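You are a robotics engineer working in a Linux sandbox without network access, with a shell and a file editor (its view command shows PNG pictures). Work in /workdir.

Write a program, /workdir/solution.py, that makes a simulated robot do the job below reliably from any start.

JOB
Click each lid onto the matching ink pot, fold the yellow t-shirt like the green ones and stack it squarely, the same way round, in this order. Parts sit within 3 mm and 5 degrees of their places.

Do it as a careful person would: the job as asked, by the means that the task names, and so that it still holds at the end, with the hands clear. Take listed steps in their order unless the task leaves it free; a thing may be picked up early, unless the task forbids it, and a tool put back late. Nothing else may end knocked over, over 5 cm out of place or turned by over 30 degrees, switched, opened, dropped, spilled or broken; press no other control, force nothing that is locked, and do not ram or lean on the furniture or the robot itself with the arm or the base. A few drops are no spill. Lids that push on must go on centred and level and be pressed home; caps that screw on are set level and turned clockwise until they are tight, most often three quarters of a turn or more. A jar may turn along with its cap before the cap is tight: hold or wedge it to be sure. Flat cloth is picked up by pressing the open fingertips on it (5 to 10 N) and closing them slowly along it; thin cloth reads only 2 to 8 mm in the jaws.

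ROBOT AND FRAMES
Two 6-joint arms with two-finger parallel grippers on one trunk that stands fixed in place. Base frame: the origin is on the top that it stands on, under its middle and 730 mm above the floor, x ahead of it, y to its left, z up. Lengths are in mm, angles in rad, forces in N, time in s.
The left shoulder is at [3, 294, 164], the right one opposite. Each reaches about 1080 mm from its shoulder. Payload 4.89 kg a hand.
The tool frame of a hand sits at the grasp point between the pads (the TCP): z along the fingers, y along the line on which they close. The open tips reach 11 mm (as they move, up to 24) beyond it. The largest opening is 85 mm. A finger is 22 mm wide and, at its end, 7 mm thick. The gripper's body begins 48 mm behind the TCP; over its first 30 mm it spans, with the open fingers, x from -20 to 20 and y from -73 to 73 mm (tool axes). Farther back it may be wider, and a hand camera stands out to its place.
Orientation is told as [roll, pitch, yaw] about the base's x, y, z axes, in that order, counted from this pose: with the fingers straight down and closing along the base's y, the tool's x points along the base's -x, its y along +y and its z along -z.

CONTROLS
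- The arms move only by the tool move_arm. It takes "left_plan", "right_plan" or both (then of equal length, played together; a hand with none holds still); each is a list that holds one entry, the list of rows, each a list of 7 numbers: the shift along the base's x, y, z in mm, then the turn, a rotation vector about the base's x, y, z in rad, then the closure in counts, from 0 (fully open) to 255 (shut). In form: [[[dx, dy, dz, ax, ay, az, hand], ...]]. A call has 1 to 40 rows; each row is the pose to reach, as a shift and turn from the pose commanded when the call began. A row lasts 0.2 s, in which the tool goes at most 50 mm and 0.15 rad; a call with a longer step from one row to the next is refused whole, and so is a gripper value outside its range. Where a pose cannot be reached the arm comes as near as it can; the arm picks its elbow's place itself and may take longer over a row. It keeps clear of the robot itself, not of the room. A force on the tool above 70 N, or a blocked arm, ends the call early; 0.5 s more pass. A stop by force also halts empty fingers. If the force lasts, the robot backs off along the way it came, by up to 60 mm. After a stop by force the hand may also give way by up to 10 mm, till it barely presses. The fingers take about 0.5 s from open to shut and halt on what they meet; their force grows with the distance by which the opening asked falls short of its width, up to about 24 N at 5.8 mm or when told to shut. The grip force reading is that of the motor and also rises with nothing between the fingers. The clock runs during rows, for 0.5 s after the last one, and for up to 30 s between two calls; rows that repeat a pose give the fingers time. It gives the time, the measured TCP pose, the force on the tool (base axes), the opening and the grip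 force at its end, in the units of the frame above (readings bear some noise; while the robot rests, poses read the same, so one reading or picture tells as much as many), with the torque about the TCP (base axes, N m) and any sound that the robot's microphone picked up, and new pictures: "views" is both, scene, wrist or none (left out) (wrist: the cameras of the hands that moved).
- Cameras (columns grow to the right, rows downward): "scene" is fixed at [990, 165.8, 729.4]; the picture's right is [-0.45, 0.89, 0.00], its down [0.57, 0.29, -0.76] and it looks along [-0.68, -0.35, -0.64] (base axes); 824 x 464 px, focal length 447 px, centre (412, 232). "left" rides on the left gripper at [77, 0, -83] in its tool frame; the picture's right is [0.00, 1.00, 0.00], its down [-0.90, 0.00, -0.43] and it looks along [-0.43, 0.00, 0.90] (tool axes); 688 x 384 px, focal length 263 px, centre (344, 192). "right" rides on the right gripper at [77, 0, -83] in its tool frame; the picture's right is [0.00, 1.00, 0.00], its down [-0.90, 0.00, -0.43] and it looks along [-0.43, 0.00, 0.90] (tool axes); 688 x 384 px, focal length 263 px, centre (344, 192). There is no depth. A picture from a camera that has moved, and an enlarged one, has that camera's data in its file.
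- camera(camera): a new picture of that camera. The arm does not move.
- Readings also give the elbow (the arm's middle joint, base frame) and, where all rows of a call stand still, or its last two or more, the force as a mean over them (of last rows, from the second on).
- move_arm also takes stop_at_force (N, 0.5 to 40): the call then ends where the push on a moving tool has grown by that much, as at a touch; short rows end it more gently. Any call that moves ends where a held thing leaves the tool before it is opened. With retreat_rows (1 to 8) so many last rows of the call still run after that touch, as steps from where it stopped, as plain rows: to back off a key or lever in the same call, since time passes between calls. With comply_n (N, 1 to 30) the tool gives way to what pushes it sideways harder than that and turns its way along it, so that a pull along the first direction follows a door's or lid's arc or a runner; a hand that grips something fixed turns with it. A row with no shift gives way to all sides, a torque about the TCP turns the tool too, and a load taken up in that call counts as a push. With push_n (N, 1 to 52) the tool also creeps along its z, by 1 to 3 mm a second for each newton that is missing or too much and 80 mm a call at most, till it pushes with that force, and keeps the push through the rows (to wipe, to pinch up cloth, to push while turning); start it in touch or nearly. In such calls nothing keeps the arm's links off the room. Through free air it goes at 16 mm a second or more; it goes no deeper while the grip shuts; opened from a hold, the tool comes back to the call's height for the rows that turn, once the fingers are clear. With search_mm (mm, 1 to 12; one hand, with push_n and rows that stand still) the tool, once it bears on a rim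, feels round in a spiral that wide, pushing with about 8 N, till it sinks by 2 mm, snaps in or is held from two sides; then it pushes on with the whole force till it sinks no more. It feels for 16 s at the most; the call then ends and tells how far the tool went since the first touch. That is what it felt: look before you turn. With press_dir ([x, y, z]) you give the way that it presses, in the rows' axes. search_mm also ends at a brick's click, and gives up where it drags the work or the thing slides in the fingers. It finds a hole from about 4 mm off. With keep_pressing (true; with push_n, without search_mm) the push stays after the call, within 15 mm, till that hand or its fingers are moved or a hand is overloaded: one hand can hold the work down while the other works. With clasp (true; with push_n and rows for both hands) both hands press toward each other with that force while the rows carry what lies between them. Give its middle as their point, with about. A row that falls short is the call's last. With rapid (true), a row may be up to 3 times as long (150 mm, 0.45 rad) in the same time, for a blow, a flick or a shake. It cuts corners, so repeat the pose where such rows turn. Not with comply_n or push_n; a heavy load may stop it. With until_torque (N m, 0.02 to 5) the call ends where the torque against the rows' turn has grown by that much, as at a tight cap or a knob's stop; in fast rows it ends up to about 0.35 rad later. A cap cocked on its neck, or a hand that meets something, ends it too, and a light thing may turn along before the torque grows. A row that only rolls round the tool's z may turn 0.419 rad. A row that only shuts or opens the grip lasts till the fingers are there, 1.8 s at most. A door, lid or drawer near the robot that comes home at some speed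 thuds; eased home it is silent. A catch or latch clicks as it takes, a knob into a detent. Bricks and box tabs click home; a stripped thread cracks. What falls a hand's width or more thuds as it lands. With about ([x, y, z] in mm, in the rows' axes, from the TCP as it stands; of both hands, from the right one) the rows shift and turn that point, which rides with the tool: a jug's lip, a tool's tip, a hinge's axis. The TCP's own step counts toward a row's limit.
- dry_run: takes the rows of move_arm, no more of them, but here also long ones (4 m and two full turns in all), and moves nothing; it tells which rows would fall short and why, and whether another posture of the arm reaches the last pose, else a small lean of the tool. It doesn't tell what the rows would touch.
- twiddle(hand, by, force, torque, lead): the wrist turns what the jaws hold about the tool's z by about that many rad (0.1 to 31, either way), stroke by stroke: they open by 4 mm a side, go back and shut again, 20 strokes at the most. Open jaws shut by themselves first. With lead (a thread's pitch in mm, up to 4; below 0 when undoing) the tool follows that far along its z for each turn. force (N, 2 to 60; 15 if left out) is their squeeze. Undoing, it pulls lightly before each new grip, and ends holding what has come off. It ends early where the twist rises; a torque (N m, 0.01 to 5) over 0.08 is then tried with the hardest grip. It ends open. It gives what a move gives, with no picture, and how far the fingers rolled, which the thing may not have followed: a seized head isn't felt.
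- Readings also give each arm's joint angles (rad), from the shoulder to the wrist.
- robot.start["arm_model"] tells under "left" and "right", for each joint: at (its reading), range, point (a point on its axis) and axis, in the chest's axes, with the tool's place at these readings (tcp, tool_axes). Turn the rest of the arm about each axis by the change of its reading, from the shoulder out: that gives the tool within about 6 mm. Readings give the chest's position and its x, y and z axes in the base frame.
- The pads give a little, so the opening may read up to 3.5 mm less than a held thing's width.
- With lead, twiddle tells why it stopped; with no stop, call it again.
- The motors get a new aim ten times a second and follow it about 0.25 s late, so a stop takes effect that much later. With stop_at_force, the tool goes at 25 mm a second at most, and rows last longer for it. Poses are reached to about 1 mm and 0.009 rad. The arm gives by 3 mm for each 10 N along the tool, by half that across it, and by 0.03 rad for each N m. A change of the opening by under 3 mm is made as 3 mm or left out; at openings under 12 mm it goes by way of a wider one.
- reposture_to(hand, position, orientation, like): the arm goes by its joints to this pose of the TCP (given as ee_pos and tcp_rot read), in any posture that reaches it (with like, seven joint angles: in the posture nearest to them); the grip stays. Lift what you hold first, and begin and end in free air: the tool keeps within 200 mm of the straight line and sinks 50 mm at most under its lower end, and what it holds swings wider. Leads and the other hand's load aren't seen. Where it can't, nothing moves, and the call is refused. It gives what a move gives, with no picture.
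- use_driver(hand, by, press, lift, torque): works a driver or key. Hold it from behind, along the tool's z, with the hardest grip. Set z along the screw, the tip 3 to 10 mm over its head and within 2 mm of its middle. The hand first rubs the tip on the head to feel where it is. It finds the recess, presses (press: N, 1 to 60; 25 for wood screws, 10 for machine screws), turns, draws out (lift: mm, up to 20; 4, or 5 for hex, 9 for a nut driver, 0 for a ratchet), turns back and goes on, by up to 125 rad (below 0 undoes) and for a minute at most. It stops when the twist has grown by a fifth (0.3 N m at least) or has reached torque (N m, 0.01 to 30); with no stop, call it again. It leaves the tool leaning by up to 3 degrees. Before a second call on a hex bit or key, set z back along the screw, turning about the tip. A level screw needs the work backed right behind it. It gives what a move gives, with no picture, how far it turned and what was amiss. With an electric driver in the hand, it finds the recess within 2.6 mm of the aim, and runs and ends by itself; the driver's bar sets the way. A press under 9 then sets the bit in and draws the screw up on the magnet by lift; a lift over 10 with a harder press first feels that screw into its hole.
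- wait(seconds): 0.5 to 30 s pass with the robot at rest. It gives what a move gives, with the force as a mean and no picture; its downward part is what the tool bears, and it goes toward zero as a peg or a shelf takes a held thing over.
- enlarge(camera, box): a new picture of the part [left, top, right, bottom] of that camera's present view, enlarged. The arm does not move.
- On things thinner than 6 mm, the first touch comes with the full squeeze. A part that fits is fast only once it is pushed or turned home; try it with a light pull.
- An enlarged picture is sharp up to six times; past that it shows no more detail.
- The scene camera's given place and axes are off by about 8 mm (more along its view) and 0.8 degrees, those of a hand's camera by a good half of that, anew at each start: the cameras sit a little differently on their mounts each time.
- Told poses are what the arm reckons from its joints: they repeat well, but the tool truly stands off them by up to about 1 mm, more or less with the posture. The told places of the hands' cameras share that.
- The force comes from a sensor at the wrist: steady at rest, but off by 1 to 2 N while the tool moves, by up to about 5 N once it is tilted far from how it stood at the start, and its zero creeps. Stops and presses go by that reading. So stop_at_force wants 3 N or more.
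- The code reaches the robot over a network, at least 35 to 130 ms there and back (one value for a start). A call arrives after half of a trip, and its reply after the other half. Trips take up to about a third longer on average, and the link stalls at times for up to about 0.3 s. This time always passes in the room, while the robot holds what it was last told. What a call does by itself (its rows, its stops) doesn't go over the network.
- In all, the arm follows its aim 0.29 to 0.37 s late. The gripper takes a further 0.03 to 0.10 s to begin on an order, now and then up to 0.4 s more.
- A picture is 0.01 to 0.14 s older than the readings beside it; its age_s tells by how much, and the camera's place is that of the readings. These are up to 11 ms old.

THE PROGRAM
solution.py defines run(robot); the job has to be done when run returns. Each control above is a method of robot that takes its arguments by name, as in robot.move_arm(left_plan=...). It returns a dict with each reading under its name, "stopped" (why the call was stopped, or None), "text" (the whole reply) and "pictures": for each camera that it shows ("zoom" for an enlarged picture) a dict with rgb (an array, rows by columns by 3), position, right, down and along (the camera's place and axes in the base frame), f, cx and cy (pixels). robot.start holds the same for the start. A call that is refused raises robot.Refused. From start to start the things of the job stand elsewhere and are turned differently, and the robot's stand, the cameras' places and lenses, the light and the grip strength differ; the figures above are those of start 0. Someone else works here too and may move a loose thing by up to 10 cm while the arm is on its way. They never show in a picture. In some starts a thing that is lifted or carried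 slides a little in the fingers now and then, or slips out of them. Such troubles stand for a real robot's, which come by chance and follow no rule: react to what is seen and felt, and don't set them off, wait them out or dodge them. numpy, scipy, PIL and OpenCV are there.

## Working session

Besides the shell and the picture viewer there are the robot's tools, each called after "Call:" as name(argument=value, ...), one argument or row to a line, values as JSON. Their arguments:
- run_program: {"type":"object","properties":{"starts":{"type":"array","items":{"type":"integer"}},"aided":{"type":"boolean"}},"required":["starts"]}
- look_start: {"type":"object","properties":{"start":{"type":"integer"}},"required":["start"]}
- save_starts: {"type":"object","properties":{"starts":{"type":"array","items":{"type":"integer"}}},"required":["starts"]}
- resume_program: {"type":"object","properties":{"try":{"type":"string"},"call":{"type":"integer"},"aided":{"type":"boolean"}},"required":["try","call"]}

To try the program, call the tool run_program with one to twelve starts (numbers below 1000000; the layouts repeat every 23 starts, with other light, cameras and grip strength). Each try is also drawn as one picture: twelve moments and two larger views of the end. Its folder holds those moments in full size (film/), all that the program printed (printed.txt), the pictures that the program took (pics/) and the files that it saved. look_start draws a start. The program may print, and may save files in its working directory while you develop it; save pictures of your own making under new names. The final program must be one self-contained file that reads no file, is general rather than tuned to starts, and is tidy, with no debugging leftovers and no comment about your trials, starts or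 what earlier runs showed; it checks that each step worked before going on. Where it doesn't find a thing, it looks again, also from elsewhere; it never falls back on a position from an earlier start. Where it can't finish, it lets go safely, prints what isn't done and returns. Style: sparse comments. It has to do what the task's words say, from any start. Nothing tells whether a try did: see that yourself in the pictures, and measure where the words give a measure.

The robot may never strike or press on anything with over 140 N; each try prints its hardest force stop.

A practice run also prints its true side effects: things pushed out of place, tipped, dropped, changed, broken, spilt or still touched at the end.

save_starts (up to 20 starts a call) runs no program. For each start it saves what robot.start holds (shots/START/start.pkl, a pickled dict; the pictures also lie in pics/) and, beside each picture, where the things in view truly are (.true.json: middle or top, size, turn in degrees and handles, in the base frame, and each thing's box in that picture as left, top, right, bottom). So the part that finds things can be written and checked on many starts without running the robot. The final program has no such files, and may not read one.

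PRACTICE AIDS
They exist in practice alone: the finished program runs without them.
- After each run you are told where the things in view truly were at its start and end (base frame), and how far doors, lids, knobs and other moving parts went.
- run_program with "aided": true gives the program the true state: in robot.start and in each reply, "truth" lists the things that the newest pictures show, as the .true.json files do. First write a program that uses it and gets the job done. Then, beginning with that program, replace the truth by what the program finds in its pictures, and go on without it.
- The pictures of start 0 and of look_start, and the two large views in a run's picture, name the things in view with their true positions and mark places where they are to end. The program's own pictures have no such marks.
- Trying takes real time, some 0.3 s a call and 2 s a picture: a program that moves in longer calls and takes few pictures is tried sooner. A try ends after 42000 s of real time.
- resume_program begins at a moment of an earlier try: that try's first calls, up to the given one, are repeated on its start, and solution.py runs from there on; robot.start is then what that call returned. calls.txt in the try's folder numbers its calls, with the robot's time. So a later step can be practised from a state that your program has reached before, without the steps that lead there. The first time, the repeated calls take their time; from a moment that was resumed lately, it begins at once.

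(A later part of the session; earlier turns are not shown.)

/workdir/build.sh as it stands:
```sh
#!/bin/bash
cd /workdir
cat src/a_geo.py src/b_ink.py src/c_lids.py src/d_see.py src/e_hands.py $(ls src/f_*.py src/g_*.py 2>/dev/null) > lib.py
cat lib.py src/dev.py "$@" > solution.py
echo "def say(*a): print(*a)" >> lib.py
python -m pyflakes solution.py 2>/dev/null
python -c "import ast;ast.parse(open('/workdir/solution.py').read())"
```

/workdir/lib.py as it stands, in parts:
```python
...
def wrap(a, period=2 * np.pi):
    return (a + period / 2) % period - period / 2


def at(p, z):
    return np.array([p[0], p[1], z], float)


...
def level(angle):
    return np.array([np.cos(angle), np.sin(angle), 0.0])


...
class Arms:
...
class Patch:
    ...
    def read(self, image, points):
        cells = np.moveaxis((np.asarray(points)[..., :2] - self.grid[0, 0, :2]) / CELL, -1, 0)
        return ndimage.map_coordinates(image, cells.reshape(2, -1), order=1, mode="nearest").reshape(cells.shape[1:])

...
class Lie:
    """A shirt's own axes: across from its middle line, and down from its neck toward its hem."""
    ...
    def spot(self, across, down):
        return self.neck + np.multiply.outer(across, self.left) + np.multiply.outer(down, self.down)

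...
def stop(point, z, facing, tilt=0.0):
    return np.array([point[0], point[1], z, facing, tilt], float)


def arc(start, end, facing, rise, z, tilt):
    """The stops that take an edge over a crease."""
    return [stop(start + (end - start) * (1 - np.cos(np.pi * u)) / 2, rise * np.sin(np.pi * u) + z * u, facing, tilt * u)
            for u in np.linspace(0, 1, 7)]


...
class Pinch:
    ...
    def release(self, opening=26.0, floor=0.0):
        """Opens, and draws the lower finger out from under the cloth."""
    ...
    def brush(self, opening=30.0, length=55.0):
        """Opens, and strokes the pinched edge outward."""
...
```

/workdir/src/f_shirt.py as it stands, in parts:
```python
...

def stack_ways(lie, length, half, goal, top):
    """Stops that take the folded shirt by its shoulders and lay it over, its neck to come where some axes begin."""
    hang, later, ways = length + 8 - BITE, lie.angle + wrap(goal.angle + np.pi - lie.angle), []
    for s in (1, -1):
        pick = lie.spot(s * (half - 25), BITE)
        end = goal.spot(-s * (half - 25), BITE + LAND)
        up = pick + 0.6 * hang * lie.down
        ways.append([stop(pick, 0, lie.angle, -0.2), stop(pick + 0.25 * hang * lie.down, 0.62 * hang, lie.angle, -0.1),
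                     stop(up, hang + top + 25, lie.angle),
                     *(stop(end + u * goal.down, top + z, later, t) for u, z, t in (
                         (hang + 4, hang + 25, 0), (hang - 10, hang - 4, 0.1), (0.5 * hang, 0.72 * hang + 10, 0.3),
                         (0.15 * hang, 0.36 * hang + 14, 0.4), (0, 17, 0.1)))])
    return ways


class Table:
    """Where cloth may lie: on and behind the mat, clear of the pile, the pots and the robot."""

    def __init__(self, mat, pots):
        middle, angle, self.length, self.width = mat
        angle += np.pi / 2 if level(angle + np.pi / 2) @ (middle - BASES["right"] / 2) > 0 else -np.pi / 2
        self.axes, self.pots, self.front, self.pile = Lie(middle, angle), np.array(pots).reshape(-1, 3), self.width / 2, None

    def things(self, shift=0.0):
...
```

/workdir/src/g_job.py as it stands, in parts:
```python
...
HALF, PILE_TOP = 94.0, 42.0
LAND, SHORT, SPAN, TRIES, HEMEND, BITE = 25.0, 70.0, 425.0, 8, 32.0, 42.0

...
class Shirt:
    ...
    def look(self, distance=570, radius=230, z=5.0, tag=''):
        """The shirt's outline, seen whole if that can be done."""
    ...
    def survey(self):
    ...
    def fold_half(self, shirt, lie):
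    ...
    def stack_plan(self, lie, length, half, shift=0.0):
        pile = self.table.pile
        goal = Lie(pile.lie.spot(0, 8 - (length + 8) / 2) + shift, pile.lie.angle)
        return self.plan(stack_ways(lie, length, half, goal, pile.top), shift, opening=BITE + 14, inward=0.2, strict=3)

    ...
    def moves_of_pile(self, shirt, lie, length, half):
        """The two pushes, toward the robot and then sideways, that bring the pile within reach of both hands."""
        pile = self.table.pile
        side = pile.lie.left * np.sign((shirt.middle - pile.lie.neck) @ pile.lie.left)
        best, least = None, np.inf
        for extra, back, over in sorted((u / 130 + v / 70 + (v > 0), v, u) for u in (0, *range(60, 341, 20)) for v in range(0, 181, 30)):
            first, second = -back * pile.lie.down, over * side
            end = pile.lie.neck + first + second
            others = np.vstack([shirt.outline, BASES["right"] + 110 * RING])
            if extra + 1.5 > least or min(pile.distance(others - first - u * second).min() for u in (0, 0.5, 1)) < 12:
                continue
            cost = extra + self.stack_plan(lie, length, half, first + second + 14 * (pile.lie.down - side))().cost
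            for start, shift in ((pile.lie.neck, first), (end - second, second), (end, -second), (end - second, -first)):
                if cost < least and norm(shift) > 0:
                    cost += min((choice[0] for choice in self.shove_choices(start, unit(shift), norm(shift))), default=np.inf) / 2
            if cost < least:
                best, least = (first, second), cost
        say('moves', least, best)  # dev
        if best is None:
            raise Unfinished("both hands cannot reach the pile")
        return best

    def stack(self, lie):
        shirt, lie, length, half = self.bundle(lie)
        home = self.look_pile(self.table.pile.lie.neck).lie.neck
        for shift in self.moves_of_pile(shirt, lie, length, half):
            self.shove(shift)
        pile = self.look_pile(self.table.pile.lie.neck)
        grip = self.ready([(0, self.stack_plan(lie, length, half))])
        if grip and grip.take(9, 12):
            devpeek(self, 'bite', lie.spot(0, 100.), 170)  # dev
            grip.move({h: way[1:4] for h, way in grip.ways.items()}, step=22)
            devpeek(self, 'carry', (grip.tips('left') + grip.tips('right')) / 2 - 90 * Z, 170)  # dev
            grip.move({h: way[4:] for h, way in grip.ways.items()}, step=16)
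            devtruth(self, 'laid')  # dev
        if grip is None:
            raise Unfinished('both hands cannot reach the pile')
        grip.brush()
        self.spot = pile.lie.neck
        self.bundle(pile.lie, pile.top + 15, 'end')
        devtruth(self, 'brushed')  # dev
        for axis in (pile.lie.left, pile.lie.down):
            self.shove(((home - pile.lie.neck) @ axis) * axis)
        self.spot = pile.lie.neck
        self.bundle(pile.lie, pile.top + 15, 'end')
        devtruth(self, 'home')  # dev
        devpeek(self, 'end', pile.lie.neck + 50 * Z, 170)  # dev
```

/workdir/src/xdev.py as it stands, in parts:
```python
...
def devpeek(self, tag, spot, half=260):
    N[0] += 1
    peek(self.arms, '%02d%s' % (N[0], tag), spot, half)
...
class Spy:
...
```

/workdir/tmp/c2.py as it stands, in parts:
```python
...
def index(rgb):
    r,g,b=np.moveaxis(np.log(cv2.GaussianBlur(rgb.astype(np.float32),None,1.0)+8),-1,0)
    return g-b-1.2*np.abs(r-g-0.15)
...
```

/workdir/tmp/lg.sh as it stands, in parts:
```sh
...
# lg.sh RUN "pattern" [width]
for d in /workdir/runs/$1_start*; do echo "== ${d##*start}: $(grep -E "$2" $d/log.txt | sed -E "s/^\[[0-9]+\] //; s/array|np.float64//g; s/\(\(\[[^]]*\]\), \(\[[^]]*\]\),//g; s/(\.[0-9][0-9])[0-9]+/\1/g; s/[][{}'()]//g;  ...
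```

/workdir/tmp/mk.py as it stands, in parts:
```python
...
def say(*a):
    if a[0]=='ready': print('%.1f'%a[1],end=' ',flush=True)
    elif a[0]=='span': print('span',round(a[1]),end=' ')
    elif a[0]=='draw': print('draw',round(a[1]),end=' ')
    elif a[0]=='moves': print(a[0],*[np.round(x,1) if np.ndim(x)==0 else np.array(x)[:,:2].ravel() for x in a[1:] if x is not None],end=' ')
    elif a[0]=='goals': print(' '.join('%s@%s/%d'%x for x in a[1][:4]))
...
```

View /workdir/tmp/a.png

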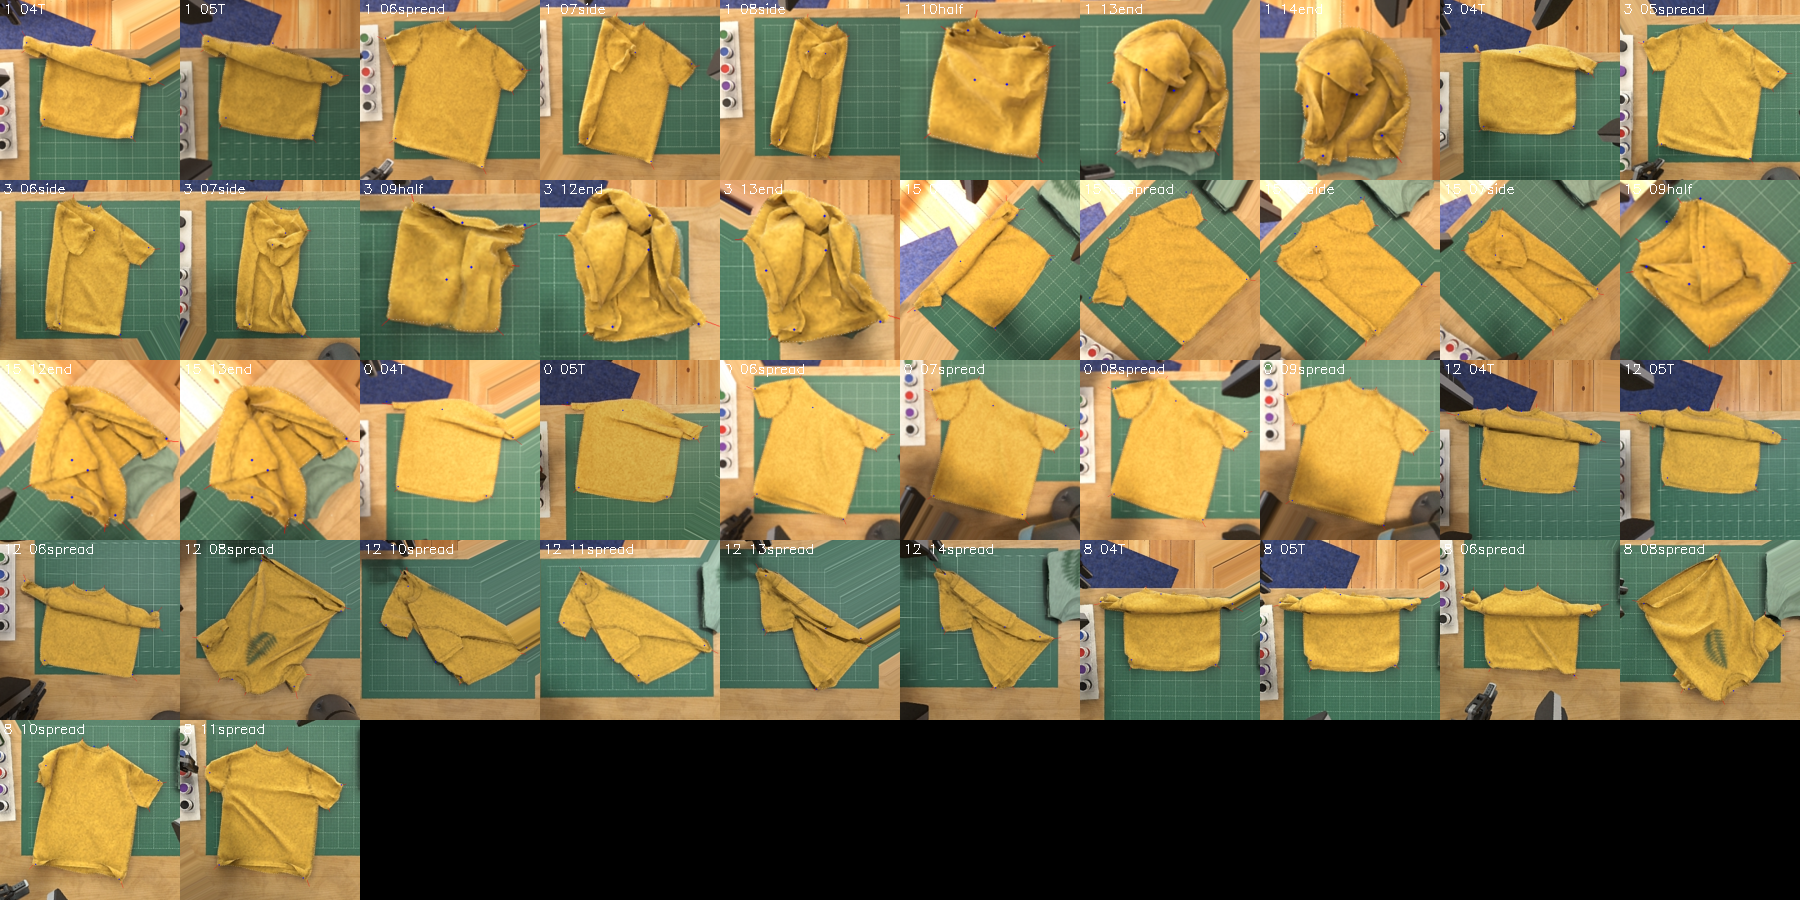

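View /workdir/tmp/b.png

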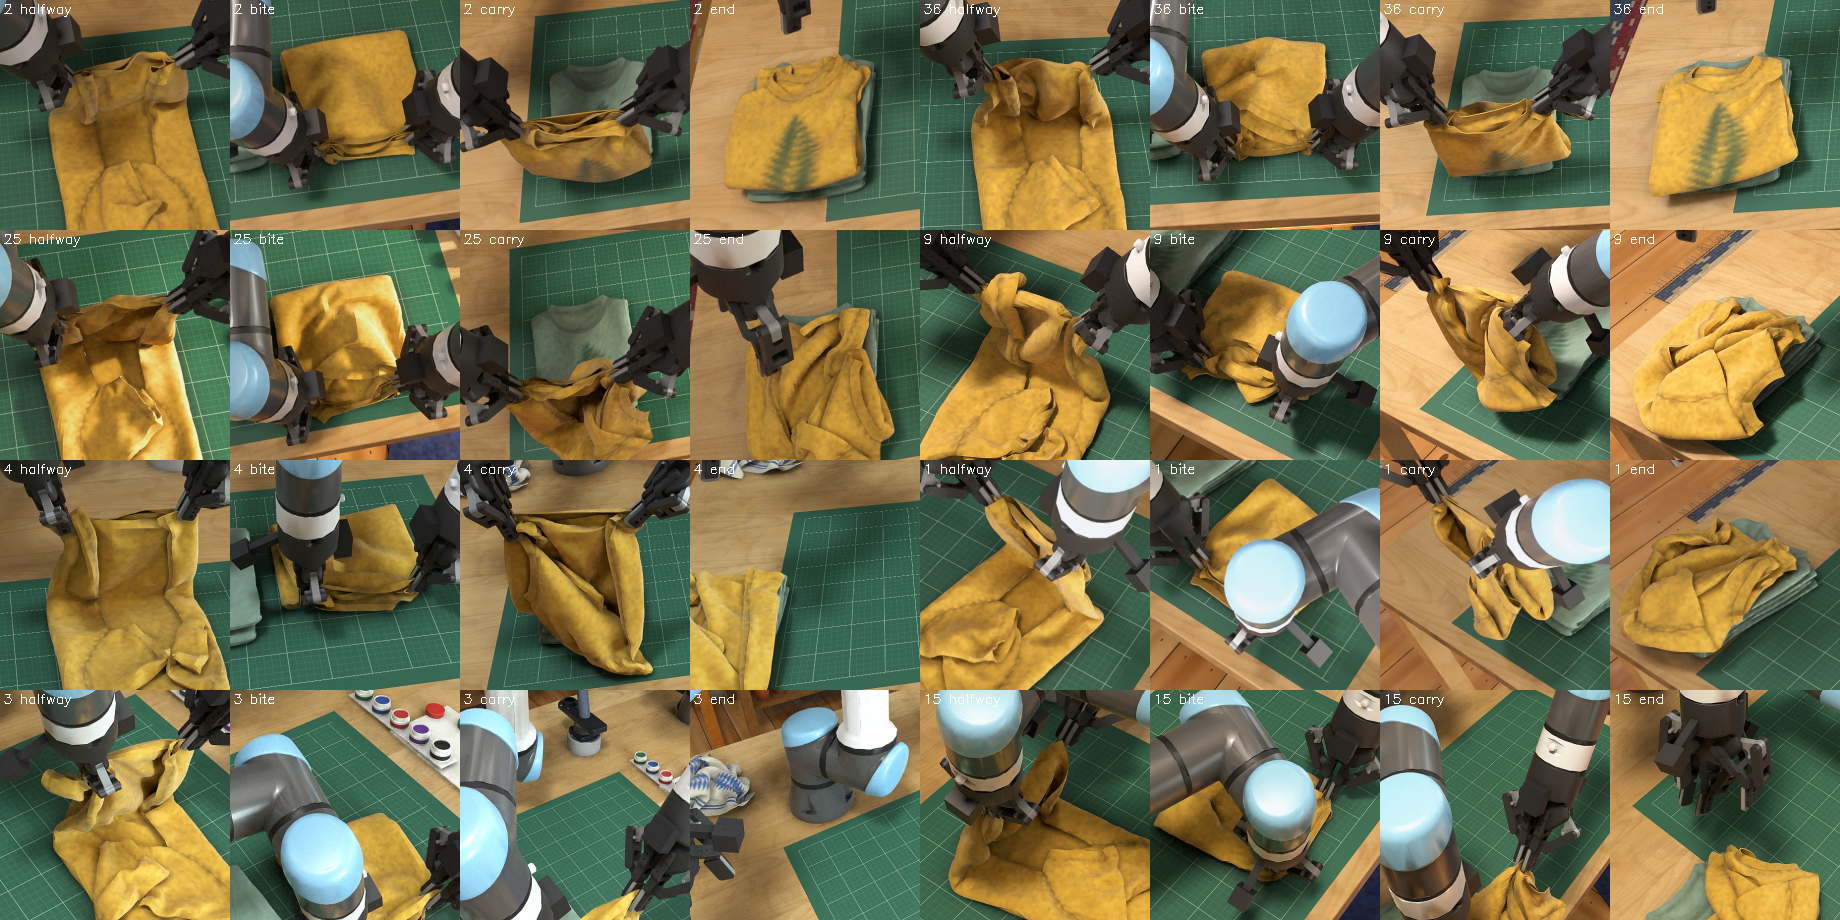

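```bash
cd /workdir/runs; for s in 2 36 25 9 13 4 1 3 15; do echo -n "$s: "; grep -E "pinch" 033_start$s/log.txt | tail -2 | sed -E "s/^\[[0-9]+\] //; s/array|np.float64//g; s/(\.[0-9])[0-9]+/\1/g; s/[][{}'()]//g; s/ +/ /g; s/ ,/,/g" | tr '\n' '|' ; echo; done; grep -h truth 033_start{2,36}/log.txt | sed -E "s/^\[[0-9]+\] //; s/array|np.float64//g; s/(\.[0-9])[0-9]+/\1/g; s/[][{}'()]//g; s/ +/ /g; s/ ,/,/g"; grep -n "TIP_SHUT *[,=]" ../src/*.py | head -3; tail -45 033_start4/calls.txt | cut -c1-110 | head -32
```

```text
2: pinch right: 1., 0.3, -0.3, 1., 311.4, -289.2, 8.1, 2.9, left: 0., 0.6, 0.6, 1., 304.7, -128.9, 2.8, 2.5 |pinch right: 0., 0.3, 0.3, 1., 670.5, -262.7, 4., 4.4, left: 1., -0.3, -0.8, 1., 666.4, -114.8, 7.1, 7.6 |
36: pinch right: 1., 0.3, -0.3, 1., 326.4, -315., 7.5, 2.5, left: 0., 0.6, 0.6, 1., 326.7, -156.1, 3.8, 2.0 |pinch right: 0., 0.3, 0.3, 1., 678.3, -274.9, 4.5, 6.8, left: 1., -0.3, -0.8, 1., 675.4, -137.2, 3.6, 4.8 |
25: pinch right: 1., 0., -0.3, 1., 346.4, -260.9, 3.4, 4.4, left: 0., 0.3, 0.6, 0.5, 349.9, -105.1, 3.3, 3.1 |pinch right: 0., 0.3, 0.3, 1., 706., -247.4, 6.4, 6.7, left: 1., -0.3, -0.8, 1., 706., -103.9, 7.9, 4.4 |
9: pinch right: 1., -0.3, -0.6, 1., 395.6, -306.5, 3.6, 2.7, left: 0., 0., 0.6, 0.5, 403.2, -145.2, 2.8, 4.1 |pinch right: 0., 0.3, 0.3, 1., 734.9, -261.4, 7.3, 6.8, left: 1., -0.3, -0.8, 1., 718.7, -120., 4., 7.7 |
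13: pinch right: 0., 0.3, -0.3, 1., 296.4, -326.4, 8.9, 2.7, left: 0., 0.6, 0.6, 1., 317.5, -161.8, 3.6, 3.1 |pinch right: 0., 0.3, 0.3, 1., 659.3, -283.7, 6.5, 4.4, left: 1., -0.3, -0.8, 1., 648.4, -139.9, 5., 4.4 |
4: pinch right: 1., 0.3, -0.3, 1., 288., -271.5, 8.1, 4.9, left: 0., 0.6, 0.3, 1., 285.4, -102.8, 5., 2.3 |pinch right: 0., 0., 0.3, 1., 647.2, -239.1, 5.6, 6.4, left: 1., -0.3, -0.8, 1., 639.1, -73.9, 3.9, 4.1 |
1: pinch right: 1., 0., -0.3, 1., 270.5, -210.9, 3.9, 4.5, left: 0., 0.3, 0.3, 0.5, 309., -59.9, 2.9, 3.1 |pinch right: 0., 0.3, 0.3, 1., 625.2, -267.9, 4.9, 3.8, left: 1., -0.3, -0.8, 1., 647.2, -123.3, 7., 8.0 |
3: pinch right: 1., 0.3, -0.3, 1., 199.5, -250.1, 7.3, 3.2, left: 0., 0.6, 0.3, 1., 217.5, -95.5, 3.9, 4.1 |pinch right: 0., 0.3, 0.3, 1., 537.6, -286.8, 5.5, 6.4, left: 1., -0.3, -0.6, 1., 560.3, -142., 7.5, 8.1 |
15: pinch left: 0., -0.6, -0.3, 1., 278.4, -274., 7.9, 2.0, right: 1., 0.3, 0.6, 1., 178.8, -162., 3.4, 2.0 |pinch right: 0., 0.3, 0., 1., 515.7, 12., 6.1, 2.7, left: 1., -0.3, -0.6, 1., 405.3, 104.5, 5., 4.3 |
truth laid corners 82.0, 109.0, 93.0, -44.0, -98.0, -43.0, -101.0, 99.0 neck 5.6 -16.8 top 90.0 569.0, -403.0, 2.0, 569.0, -406.0, 0.0
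truth brushed corners 82.0, 110.0, 87.0, -72.0, -79.0, -83.0, -100.0, 100.0 neck 4.2 -61.9 top 82.0 569.0, -403.0, 2.0, 569.0, -406.0, 0.0
truth home corners 85.0, -72.0, -81.0, -83.0, -102.0, 99.0, 80.0, 110.0 neck 3. -61. top 82.0 599.0, -570.0, 0.0, 599.0, -572.0, -1.0
truth laid corners 109.0, 107.0, 73.0, -50.0, -94.0, -40.0, -79.0, 132.0 neck 5.5 -27.8 top 88.0 571.0, -417.0, 3.0, 570.0, -421.0, 1.0
truth brushed corners 108.0, 108.0, 81.0, -64.0, -93.0, -53.0, -79.0, 133.0 neck -1. -57.1 top 80.0 571.0, -417.0, 3.0, 570.0, -421.0, 1.0
truth home corners 106.0, 110.0, 83.0, -63.0, -93.0, -55.0, -82.0, 131.0 neck -0. -57.3 top 80.0 602.0, -575.0, 6.0, 600.0, -580.0, 4.0
../src/c_lids.py:5:TIP_HOLDING, TIP_SHUT = 23.4, 24.3
93 276.3 s move_arm
94 277.9 s move_arm
95 279.8 s move_arm
96 287.6 s move_arm
97 287.7 s dry_run
98 289.4 s move_arm
99 291.0 s move_arm
100 294.7 s move_arm
101 296.6 s move_arm
102 299.1 s move_arm
103 299.2 s camera
104 308.2 s move_arm
105 310.9 s move_arm
106 311.0 s dry_run
107 312.4 s move_arm
108 315.5 s move_arm
109 315.6 s camera
110 315.7 s enlarge
111 322.3 s move_arm
112 322.4 s camera
113 322.5 s enlarge
114 327.3 s move_arm
115 327.4 s camera
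116 331.4 s move_arm
117 334.2 s move_arm
118 334.3 s camera
119 334.6 s camera
120 344.2 s move_arm
121 349.6 s move_arm
122 349.8 s dry_run
123 351.5 s move_arm
124 353.0 s move_arm
```

```bash
cd /workdir
cp -r src old/src_033; grep -n "" runs/033_start25/calls.txt | sed -n '50,82p' | cut -d: -f2- | tr '\n' ';'; grep -E "look|strip" runs/033_start25/log.txt | cut -c1-40
python - <<'E'
p='src/f_shirt.py'; s=open(p).read()
a=s.index('def stack_ways'); b=s.index('class Table')
s=s[:a]+'''def neck_ways(lie, length, half):
    """Stops that take the strip by its shoulders and bring them to its hem."""
    return [arc(lie.spot(s * (half - 24), 34.0), lie.spot(s * (half - 24), length - NECKEND), lie.angle, 135, 24, 0.6) - [[0, 0, 0, 0, 0.17]] * np.eye(7, 1)
            for s in (1, -1)]


def stack_ways(lie, length, half, goal, top):
    """Stops that take the folded shirt by its fold and draw it up on the pile, its neck to come where some axes begin."""
    over = lie.down @ goal.down < 0
    hang, facing, sign, ways = length + 12 - BITE, lie.angle + np.pi, 1 if over else -1, []
    later = facing + wrap(goal.angle + np.pi * (not over) - facing)
    for s in (1, -1):
        pick = lie.spot(s * (half - 25), length - BITE)
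        end = goal.spot(-sign * s * (half - 25), length - BITE + LAND)
        if over or HANG:
            rise = [(pick - 0.25 * hang * lie.down, 0.62 * hang, facing, 0), (pick - 0.7 * hang * lie.down, hang + top + 15, facing, 0),
                    (end - (hang + 30) * goal.down, hang + top + 15, later, 0), (end - (hang + 30) * goal.down, top + hang - 20, later, 0.1 * sign),
                    (end - (hang - 55) * goal.down, top + hang - 30, later, 0.25 * sign)]
        else:
            rise = [(pick + 10 * lie.down, top + 25, facing, -0.2), (end - 0.7 * hang * goal.down, top + 0.55 * hang, later, -0.3)]
        ways.append([stop(pick, 0, facing, -0.12), *(stop(*args) for args in rise),
                     stop(end - 0.38 * hang * goal.down, top + 0.5 * hang, later, 0.4 * sign),
                     stop(end - 20 * goal.down, top + 26, later, 0.6 * sign), stop(end, top + 13, later, 0.6 * sign)])
    return ways


'''+s[b:]
open(p,'w').write(s)
p='src/g_job.py'; s=open(p).read()
s=s.replace('LAND, SHORT, SPAN, TRIES, HEMEND, BITE = 25.0, 70.0, 425.0, 8, 32.0, 42.0','LAND, SHORT, SPAN, TRIES, HEMEND, BITE, NECKEND, HANG = 8.0, 50.0, 425.0, 8, 40.0, 26.0, 20.0, False')
s=s.replace("opening=BITE + 14, inward=0.2, strict=3)","opening=BITE + 14, inward=0.2, strict=2)")
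s=s.replace("for u in (0, *range(60, 341, 20)) for v in range(0, 181, 30))","for u in (0, *range(60, 461, 20)) for v in range(0, 271, 30))")
s=s.replace("devpeek(self, 'bite', lie.spot(0, 100.), 170)  # dev","devpeek(self, 'bite', lie.spot(0, 150.), 150)  # dev")
s=s.replace("        grip.brush()","        grip.release(30, pile.top)")
open(p,'w').write(s)
E
cat > src/x10.py <<'E'

def run(robot):
    try:
        A = Arms(Spy(robot))
        S = Shirt(A, [np.array([571., 111, 21]) + 52 * k * level(np.radians(17)) for k in range(-2, 3)])
        S.choose_goals = lambda: 0
        S.survey(); S.spot = at((530, -180), 0)
        shirt = S.look(tag='side')
        S.stack(S.fold_half(shirt, Lie((745, -172), np.pi)))
    except Exception:
        import traceback
        say(traceback.format_exc()[-700:])
    say('end t=%.0f' % S.arms.last['time_s'])
E
./build.sh src/xdev.py src/x10.py; cd tmp; (python mk.py "[2,0]" > m1.txt 2>&1 & python mk.py "[9,4,1]" > m2.txt 2>&1; wait); cat m1.txt m2.txt | grep -v ==
```

```text
50 134.3 s dry_run;51 135.5 s move_arm;52 138.2 s move_arm;53 142.2 s move_arm;54 144.3 s move_arm;55 153.2 s move_arm;56 157.1 s move_arm;57 157.2 s camera;58 166.6 s move_arm;59 168.2 s move_arm;60 168.3 s dry_run;61 169.6 s move_arm;62 172.4 s move_arm;63 175.5 s move_arm;64 175.5 s camera;65 175.6 s enlarge;66 178.7 s move_arm;67 180.7 s move_arm;68 183.5 s move_arm;69 183.6 s camera;70 187.5 s move_arm;71 187.6 s camera;72 199.6 s move_arm;73 199.6 s dry_run;74 201.3 s move_arm;75 202.7 s move_arm;76 203.8 s move_arm;77 205.7 s move_arm;78 213.4 s move_arm;79 213.4 s dry_run;80 215.1 s move_arm;81 216.6 s move_arm;82 219.4 s move_arm;[71] look 1 spread t=22 0.0 {'top_z': 11
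[332] look 2 spread t=38 0.0 {'top_z': 6
[959] look 4 T t=69 0.0 {'top_z': 38.0, 
[1131] look 5 spread t=85 0.0 {'top_z': 
[1455] look 6 side t=118 0.0 {'top_z': 3
[1693] look 7 side t=157 0.0 {'top_z': 3
[1693] strip 444.14813895288677 194.0935
[1981] look 9 half t=184 0.0 {'top_z': 5
[2470] look 12 end t=248 74.0 {'top_z': 
[2471] look 13 end t=249 0.0 {'top_z': 9
[2647] look 14 end t=285 110.0 {'top_z':
[2649] look 15 end t=286 112.0 {'top_z':
[2650] look 16 end t=287 18.0 {'top_z': 
  t16 fetch 0.8 cuffs 6.6 span 453 T [ 681. -166.] draw 200 3.0 lie [ 668. -161.] -180.0 sides 1.0 1.9 half 2.1 moves 5.2 [  0.   0. -10. 200.] 2.4 t24 sim150
  t44 fetch 9.0 cuffs 16.3 span 453 T [ 530. -206.] draw 199 3.9 lie [ 523. -199.] 166.0 sides 1.3 3.3 half 3.8 moves 4.5 [  0.  -0.  10. 200.] 2.7 t54 sim145
  t13 fetch 0.2 cuffs 8.5 span 453 T [ 749. -195.] draw 200 1.9 lie [ 736. -194.] -180.0 sides 0.7 0.8 half 2.5 moves 7.6 [-120.   -0.   -0.  200.] 2.4 t29 sim176
  t13 fetch 0.2 cuffs 7.4 span 453 T [ 738. -170.] draw 200 2.2 lie [ 728. -170.] -173.0 sides 0.7 0.8 half 2.3 moves 6.8 [-60.  -4. -17. 239.] 2.5 t26 sim173
  t26 fetch 1.2 cuffs 10.6 span 453 T [ 637. -197.] draw 200 2.2 lie [ 621. -190.] 173.0 sides 1.1 3.3 half 2.1 moves 7.6 [-89.  11.  27. 218.] 2.4 t54 sim184
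```

```bash
cd /workdir && ls && cat build.sh && wc -l src/*.py && cat src/x10.py && cat src/xdev.py
```

```text
build.sh
lib.py
lsum.py
mont.py
old
pics
runs
shots
solution.py
src
start0
tmp
#!/bin/bash
cd /workdir
cat src/a_geo.py src/b_ink.py src/c_lids.py src/d_see.py src/e_hands.py $(ls src/f_*.py src/g_*.py 2>/dev/null) > lib.py
cat lib.py src/dev.py "$@" > solution.py
echo "def say(*a): print(*a)" >> lib.py
python -m pyflakes solution.py 2>/dev/null
python -c "import ast;ast.parse(open('/workdir/solution.py').read())"
   469 src/a_geo.py
   194 src/b_ink.py
    30 src/body.py
   362 src/c_lids.py
   105 src/core.py
   245 src/d_see.py
    55 src/dev.py
    17 src/e1.py
    14 src/e2.py
    20 src/e3.py
    23 src/e4.py
    13 src/e5.py
    68 src/e6.py
    21 src/e7.py
   192 src/e_hands.py
   146 src/f_shirt.py
   432 src/g_job.py
    53 src/kin.py
    33 src/l1.py
    35 src/l2.py
    25 src/l3.py
     3 src/l4.py
    52 src/l5.py
    17 src/vis.py
    54 src/x1.py
    13 src/x10.py
    68 src/x2.py
    96 src/x3.py
    36 src/x4.py
    44 src/x5.py
    16 src/x6.py
    46 src/x7.py
    73 src/x8.py
    21 src/x9.py
    31 src/xdev.py
  3122 total

def run(robot):
    try:
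        A = Arms(Spy(robot))
        S = Shirt(A, [np.array([571., 111, 21]) + 52 * k * level(np.radians(17)) for k in range(-2, 3)])
        S.choose_goals = lambda: 0
        S.survey(); S.spot = at((530, -180), 0)
        shirt = S.look(tag='side')
        S.stack(S.fold_half(shirt, Lie((745, -172), np.pi)))
    except Exception:
        import traceback
        say(traceback.format_exc()[-700:])
    say('end t=%.0f' % S.arms.last['time_s'])
N = [0]
def devlook(self, tag, pic, shirt):
    N[0] += 1
    t = truth(self.arms.robot.last_camera, 'yellow')
    keep('v_%02d%s' % (N[0], tag), pic, t)
    self.last_truth = t and t[0]
    say('look', N[0], tag, 't=%.0f' % self.arms.last['time_s'], shirt and shirt.cut, t and {k: v for k, v in t[0].items() if k in ('own_corners', 'lies_open', 'neck', 'top_z')})
def devpeek(self, tag, spot, half=260):
    N[0] += 1
    peek(self.arms, '%02d%s' % (N[0], tag), spot, half)
def devpile(self, p):
    t = truth(self.arms.robot.last_camera, 'folded green')
    say('pile', p and (p.lie.neck[:2], round(np.degrees(p.lie.angle), 1), round(p.length), round(p.width), p.cut), [(x['centre'][:2], x['yaw'] - 90) for x in t])
def devtruth(self, tag):
    r = self.arms.robot.camera(camera='scene')
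    g, y = truth(r, 'folded green'), truth(r, 'yellow')
    if g and y:
        t = max(g, key=lambda x: x['centre'][2]); l = Lie(t['centre'], np.radians(t['yaw'] - 90))
        say('truth', tag, 'corners', np.array(l.local(np.array(y[0]['corners']))).T.round().tolist(), 'neck', np.array(l.local(np.array(y[0]['neck']))), 'top', y[0]['top_z'], [(x['centre'][:2], x['yaw'] - 90) for x in g])
CHEAT = False
def devpair(self, pair, attempt):
    t = getattr(self, 'last_truth', None)
    if t:
        oc = np.array(t['own_corners'])
        say('pair', [['hem0', 'hem1', 'cuff2', 'cuff3'][norm((oc - p[0])[:, :2]).argmin()] + ':%.0f' % norm((oc - p[0])[:, :2]).min() for p in pair], 'apart', round(norm(pair[0][0] - pair[1][0])))
    return pair
class Spy:
    def __init__(s, robot): s.r = robot; s.last_camera = {}
    def __getattr__(s, k): return getattr(s.r, k)
    def camera(s, **k):
        s.last_camera = s.r.camera(**k); return s.last_camera
```

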